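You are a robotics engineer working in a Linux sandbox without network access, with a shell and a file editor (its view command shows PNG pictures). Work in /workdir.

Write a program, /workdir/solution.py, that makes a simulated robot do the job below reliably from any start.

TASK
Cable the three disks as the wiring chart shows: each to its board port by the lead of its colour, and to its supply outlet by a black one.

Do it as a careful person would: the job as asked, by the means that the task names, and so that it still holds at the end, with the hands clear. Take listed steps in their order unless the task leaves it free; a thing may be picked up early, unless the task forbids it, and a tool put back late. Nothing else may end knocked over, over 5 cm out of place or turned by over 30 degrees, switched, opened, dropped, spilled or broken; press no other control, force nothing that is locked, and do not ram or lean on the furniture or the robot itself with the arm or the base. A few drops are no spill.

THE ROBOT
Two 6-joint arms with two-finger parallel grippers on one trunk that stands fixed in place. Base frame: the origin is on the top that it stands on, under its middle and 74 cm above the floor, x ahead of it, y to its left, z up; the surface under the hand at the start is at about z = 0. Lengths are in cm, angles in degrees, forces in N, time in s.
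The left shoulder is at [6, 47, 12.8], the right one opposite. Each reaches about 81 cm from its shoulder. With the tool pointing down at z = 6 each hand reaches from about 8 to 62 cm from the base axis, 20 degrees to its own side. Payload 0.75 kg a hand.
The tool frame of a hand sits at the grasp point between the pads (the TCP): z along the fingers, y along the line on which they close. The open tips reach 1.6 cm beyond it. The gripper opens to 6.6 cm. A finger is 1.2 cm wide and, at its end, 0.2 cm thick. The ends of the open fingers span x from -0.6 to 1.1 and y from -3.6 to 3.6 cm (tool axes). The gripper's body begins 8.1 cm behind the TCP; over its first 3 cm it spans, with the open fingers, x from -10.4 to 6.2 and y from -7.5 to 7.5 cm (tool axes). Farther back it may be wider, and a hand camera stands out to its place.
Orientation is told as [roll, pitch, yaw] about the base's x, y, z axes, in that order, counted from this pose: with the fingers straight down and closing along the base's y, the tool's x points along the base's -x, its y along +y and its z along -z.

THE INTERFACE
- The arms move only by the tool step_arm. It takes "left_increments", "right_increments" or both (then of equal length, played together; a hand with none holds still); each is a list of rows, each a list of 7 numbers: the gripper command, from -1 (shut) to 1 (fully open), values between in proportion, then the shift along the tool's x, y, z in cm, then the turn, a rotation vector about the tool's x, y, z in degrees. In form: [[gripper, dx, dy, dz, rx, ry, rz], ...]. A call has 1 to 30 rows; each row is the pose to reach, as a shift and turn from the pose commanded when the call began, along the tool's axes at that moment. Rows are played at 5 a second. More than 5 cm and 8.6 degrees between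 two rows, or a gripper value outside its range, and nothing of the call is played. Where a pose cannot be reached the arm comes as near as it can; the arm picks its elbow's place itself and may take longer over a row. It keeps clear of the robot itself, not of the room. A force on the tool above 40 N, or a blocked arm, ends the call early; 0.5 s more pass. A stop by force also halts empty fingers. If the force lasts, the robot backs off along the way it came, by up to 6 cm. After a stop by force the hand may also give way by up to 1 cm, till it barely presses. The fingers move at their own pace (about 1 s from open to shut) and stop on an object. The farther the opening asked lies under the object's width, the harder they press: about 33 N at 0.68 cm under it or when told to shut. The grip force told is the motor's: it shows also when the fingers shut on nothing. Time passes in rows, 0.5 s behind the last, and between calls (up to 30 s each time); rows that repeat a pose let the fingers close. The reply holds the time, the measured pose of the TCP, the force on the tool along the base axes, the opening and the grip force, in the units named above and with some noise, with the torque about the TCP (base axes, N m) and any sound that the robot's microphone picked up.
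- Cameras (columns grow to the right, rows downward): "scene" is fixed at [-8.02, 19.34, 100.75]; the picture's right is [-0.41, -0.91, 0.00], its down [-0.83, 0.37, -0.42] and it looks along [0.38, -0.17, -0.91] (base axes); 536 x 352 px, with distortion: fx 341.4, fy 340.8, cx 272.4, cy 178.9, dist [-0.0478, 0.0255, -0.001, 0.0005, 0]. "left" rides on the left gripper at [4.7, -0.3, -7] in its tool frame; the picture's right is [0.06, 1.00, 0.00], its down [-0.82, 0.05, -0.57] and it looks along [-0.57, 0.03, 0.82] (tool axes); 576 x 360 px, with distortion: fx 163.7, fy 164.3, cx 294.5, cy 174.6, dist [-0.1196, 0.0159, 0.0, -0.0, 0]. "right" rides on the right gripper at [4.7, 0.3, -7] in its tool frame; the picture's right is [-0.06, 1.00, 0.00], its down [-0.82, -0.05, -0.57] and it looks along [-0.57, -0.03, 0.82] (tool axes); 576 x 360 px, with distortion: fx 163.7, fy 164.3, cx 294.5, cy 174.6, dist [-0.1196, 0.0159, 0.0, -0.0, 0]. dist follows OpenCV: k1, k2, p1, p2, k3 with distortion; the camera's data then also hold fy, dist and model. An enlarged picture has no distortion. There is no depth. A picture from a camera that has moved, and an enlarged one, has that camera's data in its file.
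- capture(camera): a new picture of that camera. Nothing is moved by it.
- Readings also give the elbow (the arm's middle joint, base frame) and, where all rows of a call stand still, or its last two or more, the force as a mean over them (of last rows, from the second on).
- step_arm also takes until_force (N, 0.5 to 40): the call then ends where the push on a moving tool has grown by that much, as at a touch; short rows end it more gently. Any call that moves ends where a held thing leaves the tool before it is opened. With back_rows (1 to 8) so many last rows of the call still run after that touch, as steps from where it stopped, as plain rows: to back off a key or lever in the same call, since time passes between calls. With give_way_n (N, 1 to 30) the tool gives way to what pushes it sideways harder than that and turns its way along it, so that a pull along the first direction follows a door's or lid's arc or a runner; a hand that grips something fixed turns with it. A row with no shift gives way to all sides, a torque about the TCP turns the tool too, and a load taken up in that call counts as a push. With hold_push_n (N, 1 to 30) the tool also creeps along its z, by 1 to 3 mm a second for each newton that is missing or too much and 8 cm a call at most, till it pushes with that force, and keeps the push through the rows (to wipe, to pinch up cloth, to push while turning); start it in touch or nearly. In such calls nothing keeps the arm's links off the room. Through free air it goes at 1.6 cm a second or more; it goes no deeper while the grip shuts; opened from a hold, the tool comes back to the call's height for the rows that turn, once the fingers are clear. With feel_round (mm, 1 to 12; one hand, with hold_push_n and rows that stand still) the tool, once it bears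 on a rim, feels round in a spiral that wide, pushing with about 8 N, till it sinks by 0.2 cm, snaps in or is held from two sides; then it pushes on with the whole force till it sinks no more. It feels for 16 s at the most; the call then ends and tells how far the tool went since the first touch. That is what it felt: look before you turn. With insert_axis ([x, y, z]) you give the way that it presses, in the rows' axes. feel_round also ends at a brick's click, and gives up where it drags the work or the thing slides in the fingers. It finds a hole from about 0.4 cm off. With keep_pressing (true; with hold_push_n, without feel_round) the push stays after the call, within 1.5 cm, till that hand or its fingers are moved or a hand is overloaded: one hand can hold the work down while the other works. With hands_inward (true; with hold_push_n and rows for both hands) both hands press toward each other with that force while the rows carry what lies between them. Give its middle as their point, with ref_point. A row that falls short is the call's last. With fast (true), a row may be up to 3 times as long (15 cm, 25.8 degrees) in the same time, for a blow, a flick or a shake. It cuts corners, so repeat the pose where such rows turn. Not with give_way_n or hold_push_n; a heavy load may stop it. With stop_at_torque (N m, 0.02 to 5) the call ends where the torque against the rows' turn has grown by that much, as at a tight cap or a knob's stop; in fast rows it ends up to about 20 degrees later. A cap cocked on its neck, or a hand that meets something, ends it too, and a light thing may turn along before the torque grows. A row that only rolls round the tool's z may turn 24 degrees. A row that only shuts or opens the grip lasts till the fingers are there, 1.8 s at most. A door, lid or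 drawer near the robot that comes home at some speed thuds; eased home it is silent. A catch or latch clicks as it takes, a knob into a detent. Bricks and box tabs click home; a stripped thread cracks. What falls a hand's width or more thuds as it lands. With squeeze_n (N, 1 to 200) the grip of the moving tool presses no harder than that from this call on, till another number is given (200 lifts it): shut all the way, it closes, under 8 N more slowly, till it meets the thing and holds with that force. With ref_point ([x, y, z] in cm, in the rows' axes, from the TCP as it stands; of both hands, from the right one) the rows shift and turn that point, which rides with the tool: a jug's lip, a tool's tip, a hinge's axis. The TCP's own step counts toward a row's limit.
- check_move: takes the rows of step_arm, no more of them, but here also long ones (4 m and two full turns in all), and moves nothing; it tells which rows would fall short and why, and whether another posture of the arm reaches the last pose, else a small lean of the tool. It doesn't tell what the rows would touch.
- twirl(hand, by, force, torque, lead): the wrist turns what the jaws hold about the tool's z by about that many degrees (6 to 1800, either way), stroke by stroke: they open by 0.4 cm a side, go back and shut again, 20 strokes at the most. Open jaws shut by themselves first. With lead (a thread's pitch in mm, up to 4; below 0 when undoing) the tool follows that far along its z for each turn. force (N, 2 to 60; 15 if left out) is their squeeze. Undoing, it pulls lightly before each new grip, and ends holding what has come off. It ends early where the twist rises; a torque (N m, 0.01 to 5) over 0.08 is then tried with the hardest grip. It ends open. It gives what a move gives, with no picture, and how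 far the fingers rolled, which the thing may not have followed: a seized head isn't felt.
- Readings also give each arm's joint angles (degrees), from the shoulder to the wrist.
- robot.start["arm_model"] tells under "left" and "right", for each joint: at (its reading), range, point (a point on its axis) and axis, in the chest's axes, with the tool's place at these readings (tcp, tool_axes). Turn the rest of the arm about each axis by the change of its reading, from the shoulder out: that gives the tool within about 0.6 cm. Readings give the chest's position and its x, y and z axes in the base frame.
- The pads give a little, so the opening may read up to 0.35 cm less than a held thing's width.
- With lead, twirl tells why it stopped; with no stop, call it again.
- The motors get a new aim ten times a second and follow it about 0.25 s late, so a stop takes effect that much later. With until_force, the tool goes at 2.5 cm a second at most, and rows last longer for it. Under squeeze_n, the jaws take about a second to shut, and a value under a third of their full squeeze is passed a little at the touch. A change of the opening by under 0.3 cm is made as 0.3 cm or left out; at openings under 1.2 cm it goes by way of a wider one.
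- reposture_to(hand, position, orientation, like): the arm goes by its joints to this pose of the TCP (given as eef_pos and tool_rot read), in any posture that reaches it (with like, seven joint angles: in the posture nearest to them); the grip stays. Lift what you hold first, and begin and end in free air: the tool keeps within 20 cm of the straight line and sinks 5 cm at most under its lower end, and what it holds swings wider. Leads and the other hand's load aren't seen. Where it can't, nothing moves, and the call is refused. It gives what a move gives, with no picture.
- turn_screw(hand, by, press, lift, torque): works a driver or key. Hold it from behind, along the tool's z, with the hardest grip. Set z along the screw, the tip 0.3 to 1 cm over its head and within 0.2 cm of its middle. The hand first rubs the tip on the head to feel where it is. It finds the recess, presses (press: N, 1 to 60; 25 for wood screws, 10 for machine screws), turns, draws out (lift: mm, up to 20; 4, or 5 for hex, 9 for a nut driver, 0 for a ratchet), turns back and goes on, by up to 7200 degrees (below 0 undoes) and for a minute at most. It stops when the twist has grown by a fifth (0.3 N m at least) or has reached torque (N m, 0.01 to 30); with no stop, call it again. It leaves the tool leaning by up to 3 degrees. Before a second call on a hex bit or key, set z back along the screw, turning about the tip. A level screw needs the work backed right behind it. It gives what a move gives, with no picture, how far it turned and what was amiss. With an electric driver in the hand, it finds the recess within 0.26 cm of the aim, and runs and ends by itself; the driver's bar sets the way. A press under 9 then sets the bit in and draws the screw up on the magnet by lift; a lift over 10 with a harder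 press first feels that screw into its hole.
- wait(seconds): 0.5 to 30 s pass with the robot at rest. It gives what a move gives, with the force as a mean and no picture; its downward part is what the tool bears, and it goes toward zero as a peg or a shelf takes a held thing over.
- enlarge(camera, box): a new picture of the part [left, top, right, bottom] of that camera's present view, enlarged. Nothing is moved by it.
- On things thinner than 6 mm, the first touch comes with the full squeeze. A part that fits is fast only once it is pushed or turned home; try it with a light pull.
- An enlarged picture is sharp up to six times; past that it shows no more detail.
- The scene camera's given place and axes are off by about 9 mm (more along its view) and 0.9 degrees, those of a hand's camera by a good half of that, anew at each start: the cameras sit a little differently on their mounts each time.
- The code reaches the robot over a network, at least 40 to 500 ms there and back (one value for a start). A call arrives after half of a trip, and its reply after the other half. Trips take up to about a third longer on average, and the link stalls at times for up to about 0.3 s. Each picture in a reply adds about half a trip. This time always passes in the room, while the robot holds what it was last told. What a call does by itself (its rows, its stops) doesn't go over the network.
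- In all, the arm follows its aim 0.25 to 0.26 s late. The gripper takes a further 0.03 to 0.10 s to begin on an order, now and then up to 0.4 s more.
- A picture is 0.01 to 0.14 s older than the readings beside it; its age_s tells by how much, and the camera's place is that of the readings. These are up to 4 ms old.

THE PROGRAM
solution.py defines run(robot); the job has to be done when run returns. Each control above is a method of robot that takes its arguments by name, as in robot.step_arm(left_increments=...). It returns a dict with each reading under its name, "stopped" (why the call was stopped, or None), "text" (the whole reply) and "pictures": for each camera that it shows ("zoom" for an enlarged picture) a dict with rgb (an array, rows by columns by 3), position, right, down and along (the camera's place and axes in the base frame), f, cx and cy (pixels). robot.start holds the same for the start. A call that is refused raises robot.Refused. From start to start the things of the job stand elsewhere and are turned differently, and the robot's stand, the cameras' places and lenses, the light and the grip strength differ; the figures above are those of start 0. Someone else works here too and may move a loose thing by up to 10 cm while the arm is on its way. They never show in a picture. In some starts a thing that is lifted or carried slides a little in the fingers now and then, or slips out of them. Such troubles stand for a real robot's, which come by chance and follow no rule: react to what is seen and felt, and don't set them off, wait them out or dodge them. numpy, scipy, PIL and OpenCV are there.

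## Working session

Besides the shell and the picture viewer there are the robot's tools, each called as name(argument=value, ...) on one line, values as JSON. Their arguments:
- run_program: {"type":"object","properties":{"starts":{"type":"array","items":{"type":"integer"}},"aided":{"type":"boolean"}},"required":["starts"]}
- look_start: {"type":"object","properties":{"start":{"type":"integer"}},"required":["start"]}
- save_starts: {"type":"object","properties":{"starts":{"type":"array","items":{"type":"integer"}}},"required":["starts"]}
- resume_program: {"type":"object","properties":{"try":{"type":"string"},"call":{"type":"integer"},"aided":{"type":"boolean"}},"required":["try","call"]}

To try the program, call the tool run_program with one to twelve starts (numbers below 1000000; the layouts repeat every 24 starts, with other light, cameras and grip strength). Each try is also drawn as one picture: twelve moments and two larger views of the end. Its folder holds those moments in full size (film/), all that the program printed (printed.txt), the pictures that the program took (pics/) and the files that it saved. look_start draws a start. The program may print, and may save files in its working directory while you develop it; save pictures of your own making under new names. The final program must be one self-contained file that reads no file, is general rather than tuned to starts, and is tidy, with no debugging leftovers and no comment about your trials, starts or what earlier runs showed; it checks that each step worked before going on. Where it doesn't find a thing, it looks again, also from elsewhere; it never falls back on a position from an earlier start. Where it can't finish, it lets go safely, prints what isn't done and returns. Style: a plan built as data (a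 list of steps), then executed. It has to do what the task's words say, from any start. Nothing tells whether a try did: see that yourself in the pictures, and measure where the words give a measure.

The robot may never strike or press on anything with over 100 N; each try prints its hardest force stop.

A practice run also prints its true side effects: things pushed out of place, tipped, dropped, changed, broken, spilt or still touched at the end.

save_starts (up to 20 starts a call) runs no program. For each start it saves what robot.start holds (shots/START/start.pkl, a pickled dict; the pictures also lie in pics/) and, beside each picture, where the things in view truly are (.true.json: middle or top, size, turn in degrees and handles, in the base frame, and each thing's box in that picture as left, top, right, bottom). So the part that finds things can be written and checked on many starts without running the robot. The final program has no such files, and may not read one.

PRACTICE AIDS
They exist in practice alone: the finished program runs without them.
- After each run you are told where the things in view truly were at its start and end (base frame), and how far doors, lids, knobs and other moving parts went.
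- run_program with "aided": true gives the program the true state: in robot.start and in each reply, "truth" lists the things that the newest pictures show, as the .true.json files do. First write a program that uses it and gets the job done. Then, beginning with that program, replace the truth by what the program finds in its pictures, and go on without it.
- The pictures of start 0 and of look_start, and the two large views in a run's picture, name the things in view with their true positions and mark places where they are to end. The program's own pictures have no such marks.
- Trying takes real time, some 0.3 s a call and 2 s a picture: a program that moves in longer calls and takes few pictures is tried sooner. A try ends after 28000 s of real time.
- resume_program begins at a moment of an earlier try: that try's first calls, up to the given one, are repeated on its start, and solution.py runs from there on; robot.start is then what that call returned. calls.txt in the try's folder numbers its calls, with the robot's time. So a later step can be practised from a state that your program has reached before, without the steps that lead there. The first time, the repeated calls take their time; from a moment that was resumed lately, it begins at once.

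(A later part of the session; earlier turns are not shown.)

run_program(starts=[1,2,3,4,6,7,8,12], aided=true)

```text
start 1: the program ran to its end; ended at 685 s after 353 calls; force stops 1, the hardest at 40 N; side effects: none; picture: runs/025_start1/film.png
truly, at the start (base frame, cm): red data lead middle [25.0, 29.5, 0.2]; red data plug middle [24.0, 21.3, 0.4], turned 113.0 degrees; red data plug middle [28.8, 21.1, 0.4], turned 89.0 degrees; black power lead middle [23.6, -38.5, 0.3]; black power plug middle [17.2, -31.5, 0.4], turned -62.0 degrees; black power plug middle [21.4, -29.2, 0.6], turned -62.0 degrees; yellow data lead middle [33.7, 28.6, 0.3]; yellow data plug middle [33.8, 19.2, 0.4], turned 101.0 degrees; yellow data plug middle [38.4, 20.6, 0.4], turned 84.0 degrees; black power lead middle [32.4, -36.9, 0.3]; black power plug middle [30.0, -27.6, 0.4], turned -90.0 degrees; black power plug middle [34.8, -27.8, 0.6], turned -92.0 degrees; blue data lead middle [39.3, 23.2, 0.2]; blue data plug middle [38.7, 13.7, 0.4], turned 100.0 degrees; blue data plug middle [43.4, 14.6, 0.4], turned 101.0 degrees; black power lead middle [40.3, -41.8, 0.3]
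truly, at the end (base frame, cm): red data lead middle [25.0, 29.5, 0.2]; red data plug middle [24.0, 21.3, 0.4], turned 113.0 degrees; red data plug middle [28.8, 21.1, 0.4], turned 89.0 degrees; black power lead middle [23.6, -38.5, 0.3]; black power plug middle [17.2, -31.5, 0.4], turned -62.0 degrees; black power plug middle [21.4, -29.2, 0.6], turned -62.0 degrees; yellow data lead middle [45.4, 7.8, 0.9]; yellow data plug middle [42.6, -0.8, 1.3], turned -4.0 degrees; yellow data plug middle [34.8, 5.1, 2.4], turned -2.0 degrees; black power lead middle [35.5, -12.4, 15.5]; black power plug middle [40.3, -7.9, 12.8], turned 178.0 degrees; black power plug middle [29.0, -15.2, 8.8], turned -1.0 degrees; blue data lead middle [10.2, -24.0, 1.0]; blue data plug middle [7.9, -20.4, 0.9], turned -109.0 degrees; blue data plug middle [13.7, -14.4, 0.5], turned -121.0 degrees; black power lead middle [40.3, -41.8, 0.3]
R right supply outlet 2 84 t=567 real=1098 cpu=53
   hold 1.17 0.81 [ 0.06 -0.01  0.03  0.36  2.69 -0.48]
   handing [26.17 -2.23 25.95] [-0.61  0.5   0.62] [ 74.83  16.47  61.99 163.41 -78.3   34.82]
   close in 1.0 [ 0.13  0.27  0.04 -0.23 -2.13 -0.41]
   close in 1.0 [ 0.    0.   -0.   -0.03 -0.53 -0.21]
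   close in 1.0 [ 0.03 -0.01 -0.03 -0.07 -0.43 -0.03]
   at grasp [ 0.01  0.04 -0.03  0.15  0.05  0.15]
   against giver [ 0.18  0.22  0.01 -0.36 -3.03 -0.74] 1.48
   hold 1.48 0.99 [ 0.03 -0.01 -0.07  0.04  2.14  0.09]
   PLUG_IN right supply outlet 2 89 t=611 real=1177 cpu=58
   hold 1.48 0.77 [ 0.03 -0.01 -0.    0.27  1.36  0.4 ]
   socket 0.78 [-0.05 -0.08 -0.18  0.17  0.25  0.05]
   spot (0, 0)
   err [ 0.17  0.09 -0.22 -0.26 -0.02  0.33]
   err [ 0.04  0.01  0.03 -0.06  0.16 -0.03]
   err [-0.01  0.03  0.04  0.    0.15 -0.25]
   push 4 [ 0.03 -0.03 -0.58  0.17 -0.49 -0.24] [-2.3 -5.1 12.1]
   push 13 [ 0.04 -0.02 -0.46  0.23 -0.49 -0.36] [-0.7 -2.8 17.9]
   SOUND ['heard: snap'] 634.3
   push 21 [ 0.01 -0.04 -0.05  0.3   0.1  -0.27] [ 3.2  2.3 19.2]
   push 28 [ 0.01 -0.04 -0.04  0.18  0.11 -0.23] [ 2.4  2.5 26.7]
   stands out 1.0 0.88 [ 0.55 -0.    0.15] [-0.05  0.01  0.17 -0.29 -0.69 -0.01] [-0.   -0.01 -0.02]
   stands out 0.42 0.87 [ 0.4  -0.9  -0.56] [ 0.17 -0.82 -0.6   1.13  0.75 -0.  ] [-0.02 -0.   -0.13]
   INSPECT the data socket of disk 2 92 inf
   stands out 0.93 0.85 [0.4  0.13 0.08] [ -0.31   0.07   0.11   0.09 -11.99   0.12] [-0.06 -0.02 -0.14]
   INSPECT the data socket of disk 2 93 -0.08
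   stands out 1.0 0.84 [0.55 0.01 0.06] [ 0.07  0.01  0.04  0.67 -0.39 -0.29] [-0.05 -0.05 -0.14]
   INSPECT supply outlet 2 94 -0.06
   stands out 0.95 0.71 [0.55 0.04 0.05] [ 0.13  0.03  0.02  0.66 -2.33  0.25] [ 0.01  0.01 -0.1 ]
   INSPECT supply outlet 2 95 -0.05
   stands out 1.0 0.83 [ 0.4   0.01 -0.18] [-0.19 -0.   -0.02  0.48  1.72  0.63] [-0.03 -0.03 -0.15]
   INSPECT the power socket of disk 2 96 0.18
   stands out 1.0 0.83 [ 0.4   0.   -0.19] [-0.18 -0.   -0.06  0.58  1.57  0.52] [-0.03 -0.02 -0.16]
   INSPECT the power socket of disk 2 97 0.19
Not done: the red lead from the data socket of disk 1 to board port 1.
Not done: the black lead from the power socket of disk 1 to supply outlet 1.
Not done: the yellow lead from the data socket of disk 2 to board port 2.
Not done: the blue lead from the data socket of disk 3 to board port 3.
Not done: the black lead from the power socket of disk 3 to supply outlet 3.
END t=685 real=1305 cpu=61

start 2: the program ran to its end; ended at 465 s after 216 calls; force stops 0; side effects: rig is still touched; picture: runs/025_start2/film.png
truly, at the start (base frame, cm): red data lead middle [13.5, 26.8, 0.2]; red data plug middle [15.9, 17.6, 0.4], turned 119.0 degrees; red data plug middle [20.1, 19.9, 0.4], turned 119.0 degrees; black power lead middle [24.0, -39.3, 0.3]; black power plug middle [18.9, -31.3, 0.4], turned -70.0 degrees; black power plug middle [23.4, -29.7, 0.6], turned -71.0 degrees; yellow data lead middle [35.1, 26.4, 0.2]; yellow data plug middle [32.0, 17.3, 0.4], turned 86.0 degrees; yellow data plug middle [36.8, 17.0, 0.4], turned 86.0 degrees; black power lead middle [31.7, -37.3, 0.3]; black power plug middle [31.4, -27.7, 0.4], turned -102.0 degrees; black power plug middle [36.1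, -29.0, 0.6], turned -104.0 degrees; blue data lead middle [44.7, 27.7, 0.2]; blue data plug middle [40.4, 19.2, 0.4], turned 78.0 degrees; blue data plug middle [45.1, 18.2, 0.4], turned 78.0 degrees; black power lead middle [49.7, -39.3, 0.3]
truly, at the end (base frame, cm): red data lead middle [13.5, 26.8, 0.2]; red data plug middle [15.9, 17.6, 0.4], turned 119.0 degrees; red data plug middle [20.1, 19.9, 0.4], turned 119.0 degrees; black power lead middle [24.0, -39.3, 0.3]; black power plug middle [18.9, -31.3, 0.4], turned -70.0 degrees; black power plug middle [23.4, -29.7, 0.6], turned -71.0 degrees; yellow data lead middle [33.8, -2.7, 12.9]; yellow data plug middle [28.9, 2.7, 3.4], turned 174.0 degrees; yellow data plug middle [37.0, -4.5, 12.8], turned -6.0 degrees; black power lead middle [31.7, -37.3, 0.3]; black power plug middle [31.4, -27.7, 0.4], turned -102.0 degrees; black power plug middle [36.1, -29.0, 0.6], turned -104.0 degrees; blue data lead middle [44.7, 27.7, 0.2]; blue data plug middle [40.4, 19.2, 0.4], turned 78.0 degrees; blue data plug middle [45.1, 18.2, 0.4], turned 78.0 degrees; black power lead middle [49.7, -39.3, 0.3]
ck lead from the power socket of disk 2 to supply outlet 2: step_arm was refused: row 1 steps farther than a row can; nothing moved
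withdraw: step_arm was refused: row 1 steps farther than a row can; nothing moved
rest: step_arm was refused: row 1 steps farther than a row can; nothing moved
the black lead from the power socket of disk 2 to supply outlet 2: step_arm was refused: row 1 steps farther than a row can; nothing moved
withdraw: step_arm was refused: row 1 steps farther than a row can; nothing moved
rest: step_arm was refused: row 1 steps farther than a row can; nothing moved
the black lead from the power socket of disk 2 to supply outlet 2: step_arm was refused: row 1 steps farther than a row can; nothing moved
withdraw: step_arm was refused: row 1 steps farther than a row can; nothing moved
rest: step_arm was refused: row 1 steps farther than a row can; nothing moved
the black lead from the power socket of disk 2 to supply outlet 2: step_arm was refused: row 1 steps farther than a row can; nothing moved
withdraw: step_arm was refused: row 1 steps farther than a row can; nothing moved
rest: step_arm was refused: row 1 steps farther than a row can; nothing moved
the black lead from the power socket of disk 2 to supply outlet 2: step_arm was refused: row 1 steps farther than a row can; nothing moved
withdraw: step_arm was refused: row 1 steps farther than a row can; nothing moved
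rest: step_arm was refused: row 1 steps farther than a row can; nothing moved
the black lead from the power socket of disk 2 to supply outlet 2: step_arm was refused: row 1 steps farther than a row can; nothing moved
rest: step_arm was refused: row 1 steps farther than a row can; nothing moved
inspect: step_arm was refused: row 1 steps farther than a row can; nothing moved
inspect: step_arm was refused: row 1 steps farther than a row can; nothing moved
inspect: step_arm was refused: row 1 steps farther than a row can; nothing moved
rest: step_arm was refused: row 1 steps farther than a row can; nothing moved
Not done: the red lead from the data socket of disk 1 to board port 1.
Not done: the black lead from the power socket of disk 1 to supply outlet 1.
Not done: the yellow lead from the data socket of disk 2 to board port 2.
Not done: the black lead from the power socket of disk 2 to supply outlet 2.
Not done: the blue lead from the data socket of disk 3 to board port 3.
Not done: the black lead from the power socket of disk 3 to supply outlet 3.
END t=464 real=841 cpu=47

start 3: the program ran to its end; ended at 685 s after 295 calls; force stops 0; side effects: none; picture: runs/025_start3/film.png
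truly, at the start (base frame, cm): red data lead middle [17.9, 26.1, 0.2]; red data plug middle [17.3, 16.6, 0.4], turned 101.0 degrees; red data plug middle [22.0, 17.5, 0.4], turned 101.0 degrees; black power lead middle [17.2, -26.4, 0.3]; black power plug middle [12.6, -18.0, 0.4], turned -76.0 degrees; black power plug middle [17.3, -16.9, 0.6], turned -76.0 degrees; yellow data lead middle [35.6, 22.7, 0.2]; yellow data plug middle [32.1, 14.1, 0.4], turned 84.0 degrees; yellow data plug middle [36.8, 13.1, 0.4], turned 75.0 degrees; black power lead middle [33.0, -37.0, 0.3]; black power plug middle [31.2, -27.6, 0.4], turned -94.0 degrees; black power plug middle [36.0, -27.9, 0.6], turned -94.0 degrees; blue data lead middle [40.9, 27.7, 0.2]; blue data plug middle [38.6, 18.4, 0.4], turned 91.0 degrees; blue data plug middle [43.4, 18.5, 0.4], turned 91.0 degrees; black power lead middle [44.2, -42.3, 0.3]
truly, at the end (base frame, cm): red data lead middle [17.9, 26.1, 0.2]; red data plug middle [17.3, 16.6, 0.4], turned 101.0 degrees; red data plug middle [22.0, 17.5, 0.4], turned 101.0 degrees; black power lead middle [17.2, -26.4, 0.3]; black power plug middle [12.6, -18.0, 0.4], turned -76.0 degrees; black power plug middle [17.3, -16.9, 0.6], turned -76.0 degrees; yellow data lead middle [36.2, -1.5, 16.1]; yellow data plug middle [41.5, -5.9, 12.8], turned 178.0 degrees; yellow data plug middle [32.8, 0.9, 3.5], turned -3.0 degrees; black power lead middle [35.0, -9.7, 17.0]; black power plug middle [41.3, -9.1, 12.8], turned 177.0 degrees; black power plug middle [30.0, -16.2, 8.8], turned -2.0 degrees; blue data lead middle [40.9, 27.7, 0.2]; blue data plug middle [38.6, 18.4, 0.4], turned 91.0 degrees; blue data plug middle [43.4, 18.5, 0.4],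 turned 91.0 degrees; black power lead middle [44.2, -42.3, 0.3]
  0.04 -0.93 -0.09  0.57]
   close in 0.98 [ 0.05  0.02 -0.03 -0.22 -0.28 -0.29]
   close in 1.0 [ 0.04 -0.02 -0.07 -0.06 -0.32  0.05]
   at grasp [ 0.07 -0.03 -0.04 -0.15  0.06  0.12]
   against giver [-0.13  0.08 -0.03 -1.06 -0.64  0.37] 1.47
   hold 1.47 0.96 [-0.02 -0.01 -0.02  0.18 -1.68  0.3 ]
   PLUG_IN right supply outlet 2 74 t=572 real=1071 cpu=44
   hold 1.47 0.9 [-0.    0.03  0.   -1.01  0.99 -0.04]
   socket 0.73 [-0.03 -0.12 -0.15  0.11  0.31  0.12]
   spot (0, 0)
   err [-0.13  0.09 -0.25 -0.39 -0.35  0.18]
   err [ 0.14  0.01  0.1  -0.08  0.11  0.09]
   err [-0.15  0.03  0.08 -0.04 -0.01 -0.44]
   err [ 0.12 -0.06  0.    0.04  0.09  0.04]
   push 4 [-0.04  0.   -0.52 -0.04 -0.17 -0.1 ] [-2.3 -2.2  9.7]
   push 13 [-0.03  0.02 -0.2   0.05  0.11 -0.22] [ 0.2  5.4 13.7]
   SOUND ['heard: snap'] 600.8
   push 21 [-0.04 -0.   -0.01 -0.    0.13  0.02] [ 1.1  0.7 17.2]
   push 28 [-0.03 -0.    0.   -0.    0.13  0.02] [ 0.3  4.5 25.2]
   stands out 0.88 0.82 [0.55 0.   0.15] [ 0.05  0.    0.12  0.18 -1.67 -0.12] [-0.01  0.04 -0.  ]
   stands out 1.0 0.66 [ 0.4   0.02 -0.04] [ 0.13  0.03 -0.15  0.47  1.95  0.19] [-0.05  0.01 -0.12]
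   INSPECT board port 2 77 0.04
   stands out 1.0 0.58 [ 0.4  0.1 -0.1] [-0.03 -0.02 -0.09  0.14  0.88  0.  ] [-0.   -0.03 -0.13]
   INSPECT board port 2 78 0.1
   stands out 0.78 0.72 [ 0.4   0.01 -0.4 ] [-0.01  0.14 -0.38 -1.53 -0.08 -0.21] [-0.01  0.07 -0.09]
   INSPECT the data socket of disk 2 79 0.4
   stands out 1.0 0.67 [ 0.4   0.04 -0.15] [ 0.07  0.07 -0.08  0.36  3.23  2.14] [ 0.01 -0.01 -0.04]
   INSPECT the data socket of disk 2 80 0.15
   stands out 1.0 0.84 [ 0.55 -0.    0.03] [ 0.13  0.13  0.01  0.49  0.44 -0.46] [ 0.05  0.03 -0.14]
   INSPECT supply outlet 2 81 -0.03
   stands out 0.91 0.73 [ 0.55  0.01 -0.  ] [ 0.12  0.09 -0.11  0.47 -0.7   0.14] [ 0.03  0.04 -0.19]
   INSPECT supply outlet 2 82 0.0
   stands out 1.0 0.61 [ 0.4   0.   -0.16] [-0.16  0.1  -0.05 -0.01  1.31  0.25] [-0.02  0.   -0.09]
   INSPECT the power socket of disk 2 83 0.16
   stands out 1.0 0.6 [ 0.4   0.   -0.16] [-0.16  0.1  -0.05  0.02  1.29  0.23] [-0.02  0.   -0.09]
   INSPECT the power socket of disk 2 84 0.16
Not done: the red lead from the data socket of disk 1 to board port 1.
Not done: the black lead from the power socket of disk 1 to supply outlet 1.
Not done: the blue lead from the data socket of disk 3 to board port 3.
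Not done: the black lead from the power socket of disk 3 to supply outlet 3.
END t=685 real=1233 cpu=49

start 4: the program ran to its end; ended at 491 s after 241 calls; force stops 3, the hardest at 40 N; side effects: none; picture: runs/025_start4/film.png
truly, at the start (base frame, cm): red data lead middle [21.3, 17.5, 0.2]; red data plug middle [18.1, 8.6, 0.4], turned 85.0 degrees; red data plug middle [22.8, 8.1, 0.4], turned 85.0 degrees; black power lead middle [18.0, -24.4, 0.3]; black power plug middle [13.1, -16.3, 0.4], turned -73.0 degrees; black power plug middle [17.7, -14.9, 0.6], turned -73.0 degrees; yellow data lead middle [31.2, 34.0, 0.2]; yellow data plug middle [28.3, 24.9, 0.4], turned 93.0 degrees; yellow data plug middle [32.9, 26.1, 0.4], turned 73.0 degrees; black power lead middle [30.5, -33.7, 0.3]; black power plug middle [30.4, -24.2, 0.4], turned -104.0 degrees; black power plug middle [35.1, -25.3, 0.6], turned -104.0 degrees; blue data lead middle [48.8, 31.4, 0.2]; blue data plug middle [45.1, 22.6, 0.4], turned 82.0 degrees; blue data plug middle [49.9, 22.0, 0.4], turned 82.0 degrees; black power lead middle [45.8, -30.7, 0.3]
truly, at the end (base frame, cm): red data lead middle [21.3, 17.5, 0.2]; red data plug middle [18.1, 8.6, 0.4], turned 85.0 degrees; red data plug middle [22.8, 8.1, 0.4], turned 85.0 degrees; black power lead middle [18.0, -24.4, 0.3]; black power plug middle [13.1, -16.3, 0.4], turned -73.0 degrees; black power plug middle [17.7, -14.9, 0.6], turned -73.0 degrees; yellow data lead middle [39.7, 5.1, 15.1]; yellow data plug middle [45.7, 2.4, 12.8], turned -180.0 degrees; yellow data plug middle [36.9, 8.9, 3.4], turned -1.0 degrees; black power lead middle [30.5, -33.7, 0.3]; black power plug middle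 [30.4, -24.2, 0.4], turned -104.0 degrees; black power plug middle [35.1, -25.3, 0.6], turned -104.0 degrees; blue data lead middle [48.8, 31.4, 0.2]; blue data plug middle [45.1, 22.6, 0.4], turned 82.0 degrees; blue data plug middle [49.9, 22.0, 0.4], turned 82.0 degrees; black power lead middle [40.6, -6.0, 19.2]
, -23.8]), array([ 45.48, -13.2 , 115.57,  15.08,  27.42, -23.81]))]
rest: stopped in row 4 (left hand): the force on the tool passed its limit at 40 N (the readings are from after the stop); the commanded pose is now the measured one
   PLUG_IN right supply outlet 2 59 t=406 real=792 cpu=35
   hold 1.48 0.89 [ 0.01 -0.    0.01 -0.11  0.75  0.28]
   socket 0.77 [-0.06 -0.09 -0.15  0.    0.3   0.08]
   spot (0, 0)
   err [-0.04  0.23 -1.01 -1.11 -0.35  0.14]
   err [-0.06 -0.01 -0.21 -0.24 -0.45 -0.3 ]
   err [ 0.05  0.01 -0.04  0.03  0.14  0.11]
   err [-0.09  0.03  0.06 -0.06 -0.05 -0.16]
   push 4 [-0.19 -0.01 -0.6  -0.16 -0.4   0.18] [2.5 0.6 8.5]
   push 13 [-0.2  -0.   -0.43 -0.09 -0.32  0.05] [ 1.8 -4.2 15.3]
   push 21 [-0.2  -0.   -0.39 -0.09 -0.32 -0.05] [ 5.1  1.7 20.5]
   push 28 [-0.19 -0.01 -0.29 -0.15 -0.21  0.08] [ 4.3  3.3 25.9]
   SOUND ['heard: snap'] 431.2
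   push 33 [-0.15 -0.01 -0.04 -0.39  0.1   0.19] [ 7.   3.3 26.6]
   stands out 1.0 0.86 [0.55 0.03 0.08] [  0.02   0.04  -0.05  -0.03 -13.07   0.14] [-0.    0.02  0.01]
   stands out 1.0 0.51 [ 0.4   0.02 -0.05] [ 0.11  0.03 -0.03  0.25  1.81  0.26] [-0.03  0.03 -0.04]
   INSPECT board port 2 62 0.05
   stands out 1.0 0.61 [ 0.4   0.08 -0.1 ] [-0.01 -0.01  0.02  0.73  2.15  0.06] [-0.01 -0.01 -0.04]
   INSPECT board port 2 63 0.1
   stands out 0.95 0.8 [ 0.4  -0.   -0.06] [ 0.02  0.13 -0.   -0.2  -0.37 -0.15] [-0.03  0.07 -0.05]
   INSPECT the data socket of disk 2 64 0.06
   stands out 1.0 0.8 [ 0.4   0.05 -0.19] [-0.07  0.03  0.02 -0.06  0.88  0.06] [-0.02 -0.01  0.  ]
   INSPECT the data socket of disk 2 65 0.19
   stands out 0.95 0.79 [ 0.55 -0.02 -0.08] [ 0.24  0.01 -0.    1.   11.02 -0.34] [-0.03 -0.04 -0.14]
   INSPECT supply outlet 2 66 0.08
   stands out 0.95 0.74 [ 0.55 -0.09 -0.15] [ 0.06  0.07 -0.16 -1.19  2.1   0.13] [ 0.02  0.01 -0.22]
   INSPECT supply outlet 2 67 0.15
   stands out 1.0 0.8 [ 0.4  -0.06 -0.17] [ 0.    0.   -0.22 -5.1  -1.95  0.08] [-0.01  0.03 -0.11]
   INSPECT the power socket of disk 2 68 0.17
   stands out 1.0 0.75 [0.4  1.14 0.07] [ 0.5   0.31 -0.56 -0.64  2.19 -0.08] [-0.02  0.1  -0.16]
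   INSPECT the power socket of disk 2 69 inf
Not done: the red lead from the data socket of disk 1 to board port 1.
Not done: the black lead from the power socket of disk 1 to supply outlet 1.
Not done: the blue lead from the data socket of disk 3 to board port 3.
Not done: the black lead from the power socket of disk 3 to supply outlet 3.
END t=491 real=956 cpu=40

start 6: the program ran to its end; ended at 737 s after 344 calls; force stops 1, the hardest at 40 N; side effects: none; picture: runs/025_start6/film.png
truly, at the start (base frame, cm): red data lead middle [13.2, 22.2, 0.2]; red data plug middle [9.3, 13.6, 0.4], turned 80.0 degrees; red data plug middle [14.0, 12.7, 0.4], turned 80.0 degrees; black power lead middle [19.8, -31.9, 0.3]; black power plug middle [13.9, -24.5, 0.4], turned -66.0 degrees; black power plug middle [18.2, -22.5, 0.6], turned -66.0 degrees; yellow data lead middle [33.2, 30.8, 0.2]; yellow data plug middle [29.6, 22.0, 0.4], turned 82.0 degrees; yellow data plug middle [34.3, 21.3, 0.4], turned 82.0 degrees; black power lead middle [34.3, -35.9, 0.3]; black power plug middle [31.1, -26.9, 0.4], turned -85.0 degrees; black power plug middle [35.9, -26.5, 0.6], turned -85.0 degrees; blue data lead middle [41.2, 33.0, 0.2]; blue data plug middle [42.7, 23.6, 0.4], turned 114.0 degrees; blue data plug middle [47.1, 25.5, 0.4], turned 113.0 degrees; black power lead middle [53.0, -29.7, 0.3]
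truly, at the end (base frame, cm): red data lead middle [13.2, 22.2, 0.2]; red data plug middle [9.3, 13.6, 0.4], turned 80.0 degrees; red data plug middle [14.0, 12.7, 0.4], turned 80.0 degrees; black power lead middle [19.8, -31.9, 0.3]; black power plug middle [13.9, -24.5, 0.4], turned -66.0 degrees; black power plug middle [18.2, -22.5, 0.6], turned -66.0 degrees; yellow data lead middle [33.0, 6.5, 15.8]; yellow data plug middle [37.1, 2.3, 12.8], turned 179.0 degrees; yellow data plug middle [28.4, 8.9, 3.4], turned -1.0 degrees; black power lead middle [34.0, -36.0, 0.3]; black power plug middle [31.1, -26.9, 0.4], turned -85.0 degrees; black power plug middle [35.9, -26.6, 0.6], turned -78.0 degrees; blue data lead middle [41.2, 33.0, 0.2]; blue data plug middle [42.7, 23.6, 0.4], turned 114.0 degrees; blue data plug middle [47.1, 25.5, 0.4], turned 113.0 degrees; black power lead middle [41.1, 19.0, 4.0]
9 -3.28 -0.15]
   hold 1.48 0.97 [-0.    0.    0.   -0.01  0.07 -0.  ]
   LET_GO left supply outlet 2 94 t=660 real=1276 cpu=70
the black lead from the power socket of disk 2 to supply outlet 2: step_arm was refused: row 1 steps farther than a row can; nothing moved
   hold 2.38 0.76 [-0.12 -0.03  0.11  0.    2.56  0.  ]
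   hold 1.48 0.97 [ 0.    0.   -0.   -0.02  0.03  0.02]
   LET_GO left supply outlet 2 96 t=665 real=1290 cpu=73
the black lead from the power socket of disk 2 to supply outlet 2: step_arm was refused: row 1 steps farther than a row can; nothing moved
   hold 2.38 0.77 [-0.01 -0.01 -0.    0.03 -0.16  0.03]
   hold 1.48 0.97 [ 0.    0.   -0.    0.01  0.    0.06]
let_go: step_arm was refused: row 1 steps farther than a row can; nothing moved
   ASTRAY t: 676.5
left_eef_pos: [36.34, 15.65, 24.43]
left_tool_rot: [4.2, -48.8, -23.5]
left_contact_force: [0.8, 0.4, -0.9]
left_mean force: [-5.71, 10.51, -4.81]
left_torque: [-0.13, -0.12, -0.15]
left_gripper_width: 1.48
left_grasp_force: 33.3
left_joint angles: [59.0, -8.0, 0.0, 109.1, 137.3, -46.9, -12 [('left', array([  59. ,   -8. ,  109.1,  137.3,  -46.9, -121.6]), array([  58.87,   -8.05,  109.25,  137.05,  -46.09, -121.27])), ('right', array([ 68.1,  29.8,  73.5, -35.2,  68. ,  78.6]), array([ 67.78,  27.88,  72.53, -36.44,  68.24,  77.76]))]
withdraw: stopped in row 1 (right hand): the force on the tool passed its limit at 40 N (the readings are from after the stop); the commanded pose is now the measured one
   SOUND ['heard: thud, thud'] 684.6
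   stands out 0.95 0.61 [ 0.4  -0.    0.33] [ 0.09  0.18  0.39  1.42 -1.09 -0.51] [-0.04  0.02 -0.14]
   INSPECT board port 2 98 -0.33
   stands out 1.0 0.49 [ 0.4   0.13 -0.14] [-0.07  0.08  0.1   0.57  0.33 -0.01] [-0.05 -0.07 -0.12]
   INSPECT board port 2 99 0.14
   stands out 0.98 0.93 [ 0.4   0.01 -0.25] [-0.68  0.09  0.02  0.19 -9.8  -1.75] [-0.05  0.04 -0.1 ]
   INSPECT the data socket of disk 2 100 0.25
   stands out 0.95 0.67 [ 0.4   0.42 -0.33] [ 0.19  0.34 -0.25 -0.1   0.65  1.29] [ 0.13  0.02 -0.06]
   INSPECT the data socket of disk 2 101 inf
Not done: the red lead from the data socket of disk 1 to board port 1.
Not done: the black lead from the power socket of disk 1 to supply outlet 1.
Not done: the black lead from the power socket of disk 2 to supply outlet 2.
Not done: the blue lead from the data socket of disk 3 to board port 3.
Not done: the black lead from the power socket of disk 3 to supply outlet 3.
END t=736 real=1394 cpu=83

start 7: the program ran to its end; ended at 680 s after 306 calls; force stops 0; side effects: none; picture: runs/025_start7/film.png
truly, at the start (base frame, cm): red data lead middle [14.5, 21.3, 0.2]; red data plug middle [15.0, 11.8, 0.4], turned 107.0 degrees; red data plug middle [19.6, 13.2, 0.4], turned 107.0 degrees; black power lead middle [24.6, -40.7, 0.3]; black power plug middle [19.8, -32.4, 0.4], turned -74.0 degrees; black power plug middle [24.4, -31.1, 0.6], turned -74.0 degrees; yellow data lead middle [34.2, 21.5, 0.2]; yellow data plug middle [28.2, 14.1, 0.4], turned 65.0 degrees; yellow data plug middle [32.6, 12.1, 0.4], turned 65.0 degrees; black power lead middle [36.2, -44.6, 0.3]; black power plug middle [31.4, -36.4, 0.4], turned -75.0 degrees; black power plug middle [36.1, -35.1, 0.6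], turned -75.0 degrees; blue data lead middle [42.2, 23.4, 0.2]; blue data plug middle [40.1, 14.0, 0.4], turned 98.0 degrees; blue data plug middle [44.8, 14.7, 0.4], turned 84.0 degrees; black power lead middle [45.1, -42.7, 0.3]
truly, at the end (base frame, cm): red data lead middle [14.5, 21.3, 0.2]; red data plug middle [15.0, 11.8, 0.4], turned 107.0 degrees; red data plug middle [19.6, 13.2, 0.4], turned 107.0 degrees; black power lead middle [24.6, -40.7, 0.3]; black power plug middle [19.8, -32.4, 0.4], turned -74.0 degrees; black power plug middle [24.4, -31.1, 0.6], turned -74.0 degrees; yellow data lead middle [38.6, -2.8, 13.3]; yellow data plug middle [32.7, -2.2, 3.4], turned -4.0 degrees; yellow data plug middle [41.0, -9.3, 12.8], turned 174.0 degrees; black power lead middle [36.2, -44.6, 0.3]; black power plug middle [31.4, -36.4, 0.4], turned -75.0 degrees; black power plug middle [36.1, -35.1, 0.6], turned -75.0 degrees; blue data lead middle [42.2, 23.4, 0.2]; blue data plug middle [40.1, 14.0, 0.4], turned 98.0 degrees; blue data plug middle [44.8, 14.7, 0.4], turned 84.0 degrees; black power lead middle [33.9, -15.5, 17.0]
utlet 2 79 t=581 real=1085 cpu=48
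   hold 1.48 0.84 [ 0.1   0.01 -0.04 -0.43  3.19 -0.03]
   socket 0.75 [ 0.01  0.01 -0.24  0.14  0.41  0.13]
   spot (0, 0)
   err [-0.03 -0.01 -0.19 -0.38  0.2   0.08]
   push 4 [ 0.01  0.06 -0.56  0.02 -0.41 -0.28] [-2.2 -0.2 11.7]
   push 13 [ 0.01  0.05 -0.56  0.16 -0.41 -0.43] [-2.7 -1.2 18.7]
   stands out 1.0 0.79 [ 0.55  0.04 -0.49] [ 0.1   0.    0.02 -0.04 -0.4   0.04] [-0.    0.02  0.02]
   spot (-0.1, 0)
   err [ 0.06 -0.09 -0.12  0.35 -0.16 -0.01]
   err [-0.07  0.14 -0.02 -0.36 -0.08 -0.02]
   err [-0.01  0.03  0.15  0.13  0.23 -0.03]
   push 4 [-0.21  0.02 -0.49  0.03 -0.6   0.02] [ 2.3  3.1 10.6]
   push 13 [-0.2   0.   -0.34 -0.12 -0.4  -0.12] [ 2.9  5.4 17.1]
   push 21 [-0.17  0.02 -0.24 -0.2  -0.2  -0.19] [ 4.   3.2 22.4]
   SOUND ['heard: snap'] 609.1
   push 28 [-0.14 -0.01  0.05  0.15  0.02 -0.14] [ 6.3  2.2 18.8]
   push 33 [-0.14 -0.01  0.05  0.08  0.02 -0.01] [ 7.3  6.2 28.2]
   stands out 1.0 0.78 [0.55 0.03 0.1 ] [ 0.29  0.04 -0.01  0.06 -1.1   0.1 ] [-0.04  0.01  0.04]
   stands out 0.98 0.63 [ 0.4  -0.    0.05] [ 0.5   0.09 -0.04 -1.91  9.82 -0.1 ] [ 0.02  0.03 -0.08]
   INSPECT board port 2 83 -0.05
   stands out 1.0 0.58 [ 0.4   0.08 -0.05] [ 0.01  0.02  0.05 -0.47 -0.94 -0.04] [ 0.03  0.   -0.07]
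   INSPECT board port 2 84 0.05
   stands out 0.63 0.34 [ 0.4  -1.49  1.46] [ 0.12  0.2   0.59  0.04 -1.26  0.81] [ 0.16  0.04 -0.04]
   INSPECT the data socket of disk 2 85 inf
   stands out 0.9 0.63 [ 0.4   1.15 -0.35] [ 0.13 -0.35  0.87  0.18  1.29  0.33] [0.16 0.05 0.03]
   INSPECT the data socket of disk 2 86 inf
   stands out 0.98 0.83 [ 0.55 -0.04 -0.08] [-0.08  0.05  0.04 -1.73  2.58 -0.92] [-0.02  0.04 -0.21]
   INSPECT supply outlet 2 87 0.08
   stands out 0.82 0.73 [ 0.55 -0.11 -0.11] [ 0.03 -0.02  0.01 -1.03  0.27  0.15] [ 0.05  0.08 -0.13]
   INSPECT supply outlet 2 88 0.11
   stands out 0.94 0.74 [ 0.4   0.07 -0.08] [ 0.    0.08 -0.11  4.04 -1.92 -0.1 ] [-0.01 -0.01 -0.15]
   INSPECT the power socket of disk 2 89 0.08
   stands out 0.71 0.7 [ 0.4  -0.24 -0.04] [ -0.27  -0.01   0.03   1.03 -12.1   -0.44] [ 0.03  0.03 -0.1 ]
   INSPECT the power socket of disk 2 90 inf
Not done: the red lead from the data socket of disk 1 to board port 1.
Not done: the black lead from the power socket of disk 1 to supply outlet 1.
Not done: the blue lead from the data socket of disk 3 to board port 3.
Not done: the black lead from the power socket of disk 3 to supply outlet 3.
END t=680 real=1238 cpu=54

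start 8: the program ran to its end; ended at 853 s after 381 calls; force stops 1, the hardest at 40 N; side effects: none; picture: runs/025_start8/film.png
truly, at the start (base frame, cm): red data lead middle [15.0, 24.7, 0.2]; red data plug middle [16.6, 15.3, 0.4], turned 114.0 degrees; red data plug middle [21.0, 17.3, 0.4], turned 114.0 degrees; black power lead middle [21.8, -39.5, 0.3]; black power plug middle [18.9, -30.4, 0.4], turned -87.0 degrees; black power plug middle [23.7, -30.2, 0.6], turned -87.0 degrees; yellow data lead middle [32.3, 27.1, 0.2]; yellow data plug middle [31.2, 17.6, 0.4], turned 98.0 degrees; yellow data plug middle [35.9, 18.3, 0.4], turned 98.0 degrees; black power lead middle [35.3, -36.0, 0.3]; black power plug middle [31.4, -27.5, 0.4], turned 104.0 degrees; black power plug middle [36.0, -26.4, 0.6], turned 71.0 degrees; blue data lead middle [57.7, 19.0, 0.2]; blue data plug middle [51.0, 12.2, 0.4], turned 60.0 degrees; blue data plug middle [55.2, 9.9, 0.4], turned 60.0 degrees; black power lead middle [43.1, -42.8, 0.3]
truly, at the end (base frame, cm): red data lead middle [15.0, 24.7, 0.2]; red data plug middle [16.6, 15.3, 0.4], turned 114.0 degrees; red data plug middle [21.0, 17.3, 0.4], turned 114.0 degrees; black power lead middle [21.8, -39.5, 0.3]; black power plug middle [18.9, -30.4, 0.4], turned -87.0 degrees; black power plug middle [23.7, -30.2, 0.6], turned -87.0 degrees; yellow data lead middle [32.4, -2.8, 12.4]; yellow data plug middle [26.9, 2.2, 3.4], turned -178.0 degrees; yellow data plug middle [35.9, -4.0, 12.8], turned 1.0 degrees; black power lead middle [28.5, -11.2, 15.8]; black power plug middle [35.9, -7.2, 12.8], turned -178.0 degrees; black power plug middle [25.1, -15.0, 8.8], turned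 1.0 degrees; blue data lead middle [57.7, 19.0, 0.2]; blue data plug middle [51.0, 12.2, 0.4], turned 60.0 degrees; blue data plug middle [55.2, 9.9, 0.4], turned 60.0 degrees; black power lead middle [43.1, -42.8, 0.3]
s slid in the fingers
   hold 1.47 0.86 [-0.01 -0.    0.    0.21 -0.92 -0.04]
   HAND_OVER left supply outlet 2 95 t=663 real=1325 cpu=61
   hold 1.47 0.95 [ 0.11  0.02  0.02 -0.62  0.32 -0.16]
   handing [22.06 -1.94 25.46] [-0.38  0.33  0.86] [  44.43   21.66   83.55 -107.14  -92.49 -106.59]
   close in 0.9 [-0.14 -0.12 -0.09  0.16 -7.88  1.43]
   close in 0.96 [ 0.01  0.01  0.04 -0.04  0.05  0.4 ]
   at grasp [ 0.09 -0.08 -0.19 -0.17  0.19 -0.03]
   against giver [-0.15 -0.13 -0.04  0.25 -7.68  1.81] 1.18
   hold 1.18 0.97 [-0.04 -0.02 -0.04  0.39 -0.84 -0.  ]
   HAND_OVER right supply outlet 2 99 t=720 real=1452 cpu=67
   hold 1.2 0.96 [-0.03 -0.   -0.03 -0.52 -0.24 -1.23]
   handing [21.27 -2.63 20.45] [0.35 0.74 0.58] [ 59.42  12.2   82.63  35.33  65.46 114.88]
   close in 1.0 [ 0.19  0.08  0.31 -0.01  0.51 -0.13]
   close in 1.0 [-0.01  0.01  0.01 -0.01 -0.07 -0.12]
   close in 1.0 [-0.01 -0.01 -0.03 -0.1   0.22  0.28]
   at grasp [ 0.02 -0.1  -0.08  0.16 -0.15  0.1 ]
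   against giver [ 0.13  0.08  0.29 -0.03  0.81  0.07] 1.47
   hold 1.47 1.0 [ 0.   -0.   -0.05  0.2  -1.15 -0.11]
   PLUG_IN right supply outlet 2 104 t=773 real=1565 cpu=73
   hold 1.49 0.83 [-0.04 -0.03  0.08  0.64  1.11 -0.15]
   socket 0.74 [ 0.1   0.1  -0.15  0.2   0.53  0.16]
   spot (0, 0)
   err [-0.01  0.04 -0.05 -0.   -0.12 -0.22]
   err [-0.   -0.02  0.04  0.14  0.06 -0.16]
   push 4 [-0.01  0.   -0.46 -0.13 -0.42 -0.01] [-2.9  0.6  9.1]
   push 13 [-0.03  0.   -0.29 -0.01 -0.43 -0.04] [ 1.2  0.  13.4]
   SOUND ['heard: snap'] 798.4
   push 21 [ 0.01  0.02  0.07  0.2  -0.15 -0.2 ] [ 2.8  1.2 15.5]
   push 28 [ 0.01  0.02  0.07  0.2  -0.15 -0.1 ] [ 3.1  9.3 26.4]
   stands out 0.94 0.86 [ 0.55 -0.03  0.15] [ 0.2   0.   -0.01 -0.17 -1.75  0.08] [0.01 0.04 0.01]
   stands out 1.0 0.64 [0.4  0.01 0.04] [ 0.11  0.08 -0.08 -0.99  0.48  0.06] [-0.13  0.07 -0.16]
   INSPECT board port 2 107 -0.04
   stands out 1.0 0.55 [0.4  0.05 0.  ] [-0.07  0.06  0.02 -1.23 -1.96 -0.  ] [-0.14 -0.   -0.08]
   INSPECT board port 2 108 -0.0
   stands out 0.82 0.89 [ 0.4   0.   -0.14] [-0.26  0.05  0.07 -0.36  1.18 -1.01] [-0.06  0.04 -0.12]
   INSPECT the data socket of disk 2 109 0.14
   stands out 0.95 0.54 [ 0.4   0.39 -0.43] [ 0.12  0.01 -0.23 -0.01  1.34  2.15] [ 0.03 -0.05 -0.11]
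   INSPECT the data socket of disk 2 110 inf
   stands out 0.98 0.81 [0.55 0.   0.04] [ 0.02  0.03 -0.01 -0.34  0.31  0.29] [ 0.1   0.14 -0.19]
   INSPECT supply outlet 2 111 -0.04
END t=853 real=1712 cpu=77
ENOUGH

start 12: the program ran to its end; ended at 688 s after 337 calls; force stops 0; side effects: none; picture: runs/025_start12/film.png
truly, at the start (base frame, cm): red data lead middle [25.9, 27.8, 0.4]; red data plug middle [22.2, 18.8, 0.4], turned -58.0 degrees; red data plug middle [26.8, 18.6, 0.4], turned 91.0 degrees; black power lead middle [22.3, -40.2, 0.3]; black power plug middle [23.0, -30.7, 0.4], turned -109.0 degrees; black power plug middle [27.6, -32.3, 0.6], turned -109.0 degrees; yellow data lead middle [31.9, 27.8, 0.4]; yellow data plug middle [31.7, 18.7, 0.4], turned 105.0 degrees; yellow data plug middle [36.5, 19.1, 0.4], turned 143.0 degrees; black power lead middle [32.8, -36.8, 0.3]; black power plug middle [30.6, -27.6, 0.4], turned -90.0 degrees; black power plug middle [35.0, -27.6, 0.6], turned -95.0 degrees; blue data lead middle [41.1, 23.7, 0.2]; blue data plug middle [41.6, 14.2, 0.4], turned 108.0 degrees; blue data plug middle [46.2, 15.7, 0.4], turned 108.0 degrees; black power lead middle [39.8, -38.5, 0.4]
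truly, at the end (base frame, cm): red data lead middle [45.6, -7.9, 1.5]; red data plug middle [48.9, 1.1, 0.8], turned -44.0 degrees; red data plug middle [41.7, -1.2, 1.8], turned 31.0 degrees; black power lead middle [22.3, -40.2, 0.3]; black power plug middle [23.0, -30.7, 0.4], turned -109.0 degrees; black power plug middle [27.6, -32.3, 0.6], turned -109.0 degrees; yellow data lead middle [48.2, 9.1, 3.4]; yellow data plug middle [44.1, -0.9, 1.9], turned 171.0 degrees; yellow data plug middle [41.5, 11.0, 0.6], turned 16.0 degrees; black power lead middle [32.8, -36.8, 0.3]; black power plug middle [30.6, -27.6, 0.4], turned -90.0 degrees; black power plug middle [35.0, -27.6, 0.6], turned -95.0 degrees; blue data lead middle [41.1, 23.7, 0.2]; blue data plug middle [41.6, 14.2, 0.4], turned 108.0 degrees; blue data plug middle [46.2, 15.7, 0.4], turned 108.0 degrees; black power lead middle [38.4, 9.3, 3.6]
.74]
the black lead from the power socket of disk 2 to supply outlet 2: the plug isn't where it was
   UNPLUG right the power socket of disk 2 77 t=555 real=1121 cpu=53
   close in 0.44 [ 0.46  0.27  1.18 -1.98 -0.07  0.91]
   close in 0.46 [-0.02  0.    0.01 -0.2   0.14  0.02]
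   close in 0.42 [ 0.64 -0.78  0.83  1.69  0.7   0.03]
   close in 0.88 [ 0.88  0.65  0.52  0.49 -1.69 -0.81]
   close in 0.87 [ 0.01 -0.    0.    0.02  0.18 -0.02]
   at grasp [-0.18  0.18  0.08 -0.26  0.05  0.37]
the black lead from the power socket of disk 2 to supply outlet 2: the right hand has no good hold of the plug
   UNPLUG right the power socket of disk 2 82 t=589 real=1155 cpu=54
   close in 0.48 [ 0.48  0.27  1.24 -1.92 -0.14  0.97]
   close in 0.52 [ 0.47 -0.87  0.89  1.58  0.44 -0.43]
   close in 0.59 [-0.15 -0.04  1.36  0.3  -0.64 -0.53]
   close in 0.65 [-0.29  0.42  0.18  0.04 -0.1   0.06]
   close in 0.64 [-0.32 -0.04  0.21 -0.14  0.03 -0.25]
   close in 0.64 [-0.21 -0.04  0.11  0.08 -0.38 -0.12]
   close in 0.63 [ 0.07 -0.03 -0.37 -0.01 -0.01  0.16]
   close in 0.86 [ 0.61  0.13 -0.13  0.05 -0.52  0.45]
   close in 0.87 [ 0.05  0.01 -0.   -0.1   1.32 -0.28]
   at grasp [ 0.48 -0.02 -0.03  0.1   0.41  0.06]
the black lead from the power socket of disk 2 to supply outlet 2: the right hand has no good hold of the plug
   UNPLUG right the power socket of disk 2 91 t=633 real=1214 cpu=57
   close in 0.44 [ 0.18  0.18 -0.08 -0.05  9.1   0.03]
   close in 0.47 [-0.18  0.42 -1.14 -1.    1.76  1.58]
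   close in 0.55 [ 0.24  0.01  0.01 -0.62  9.88  0.44]
   at grasp [-0.   -0.25  0.12  0.75 -0.04 -0.1 ]
the black lead from the power socket of disk 2 to supply outlet 2: the right hand has no good hold of the plug
   stands out 0.29 0.81 [ 0.4  -0.12  0.5 ] [ 0.41 -0.03  0.32 -2.59  0.15  0.66] [ 0.05  0.07 -0.12]
   INSPECT the power socket of disk 2 94 inf
   stands out 0.95 0.85 [ 0.4  -0.23  0.09] [ -0.23   0.02   0.02   0.01 -12.     0.17] [-0.01  0.1  -0.2 ]
   INSPECT the power socket of disk 2 95 inf
Not done: the red lead from the data socket of disk 1 to board port 1.
Not done: the black lead from the power socket of disk 1 to supply outlet 1.
Not done: the yellow lead from the data socket of disk 2 to board port 2.
Not done: the black lead from the power socket of disk 2 to supply outlet 2.
Not done: the blue lead from the data socket of disk 3 to board port 3.
Not done: the black lead from the power socket of disk 3 to supply outlet 3.
END t=688 real=1276 cpu=59
```

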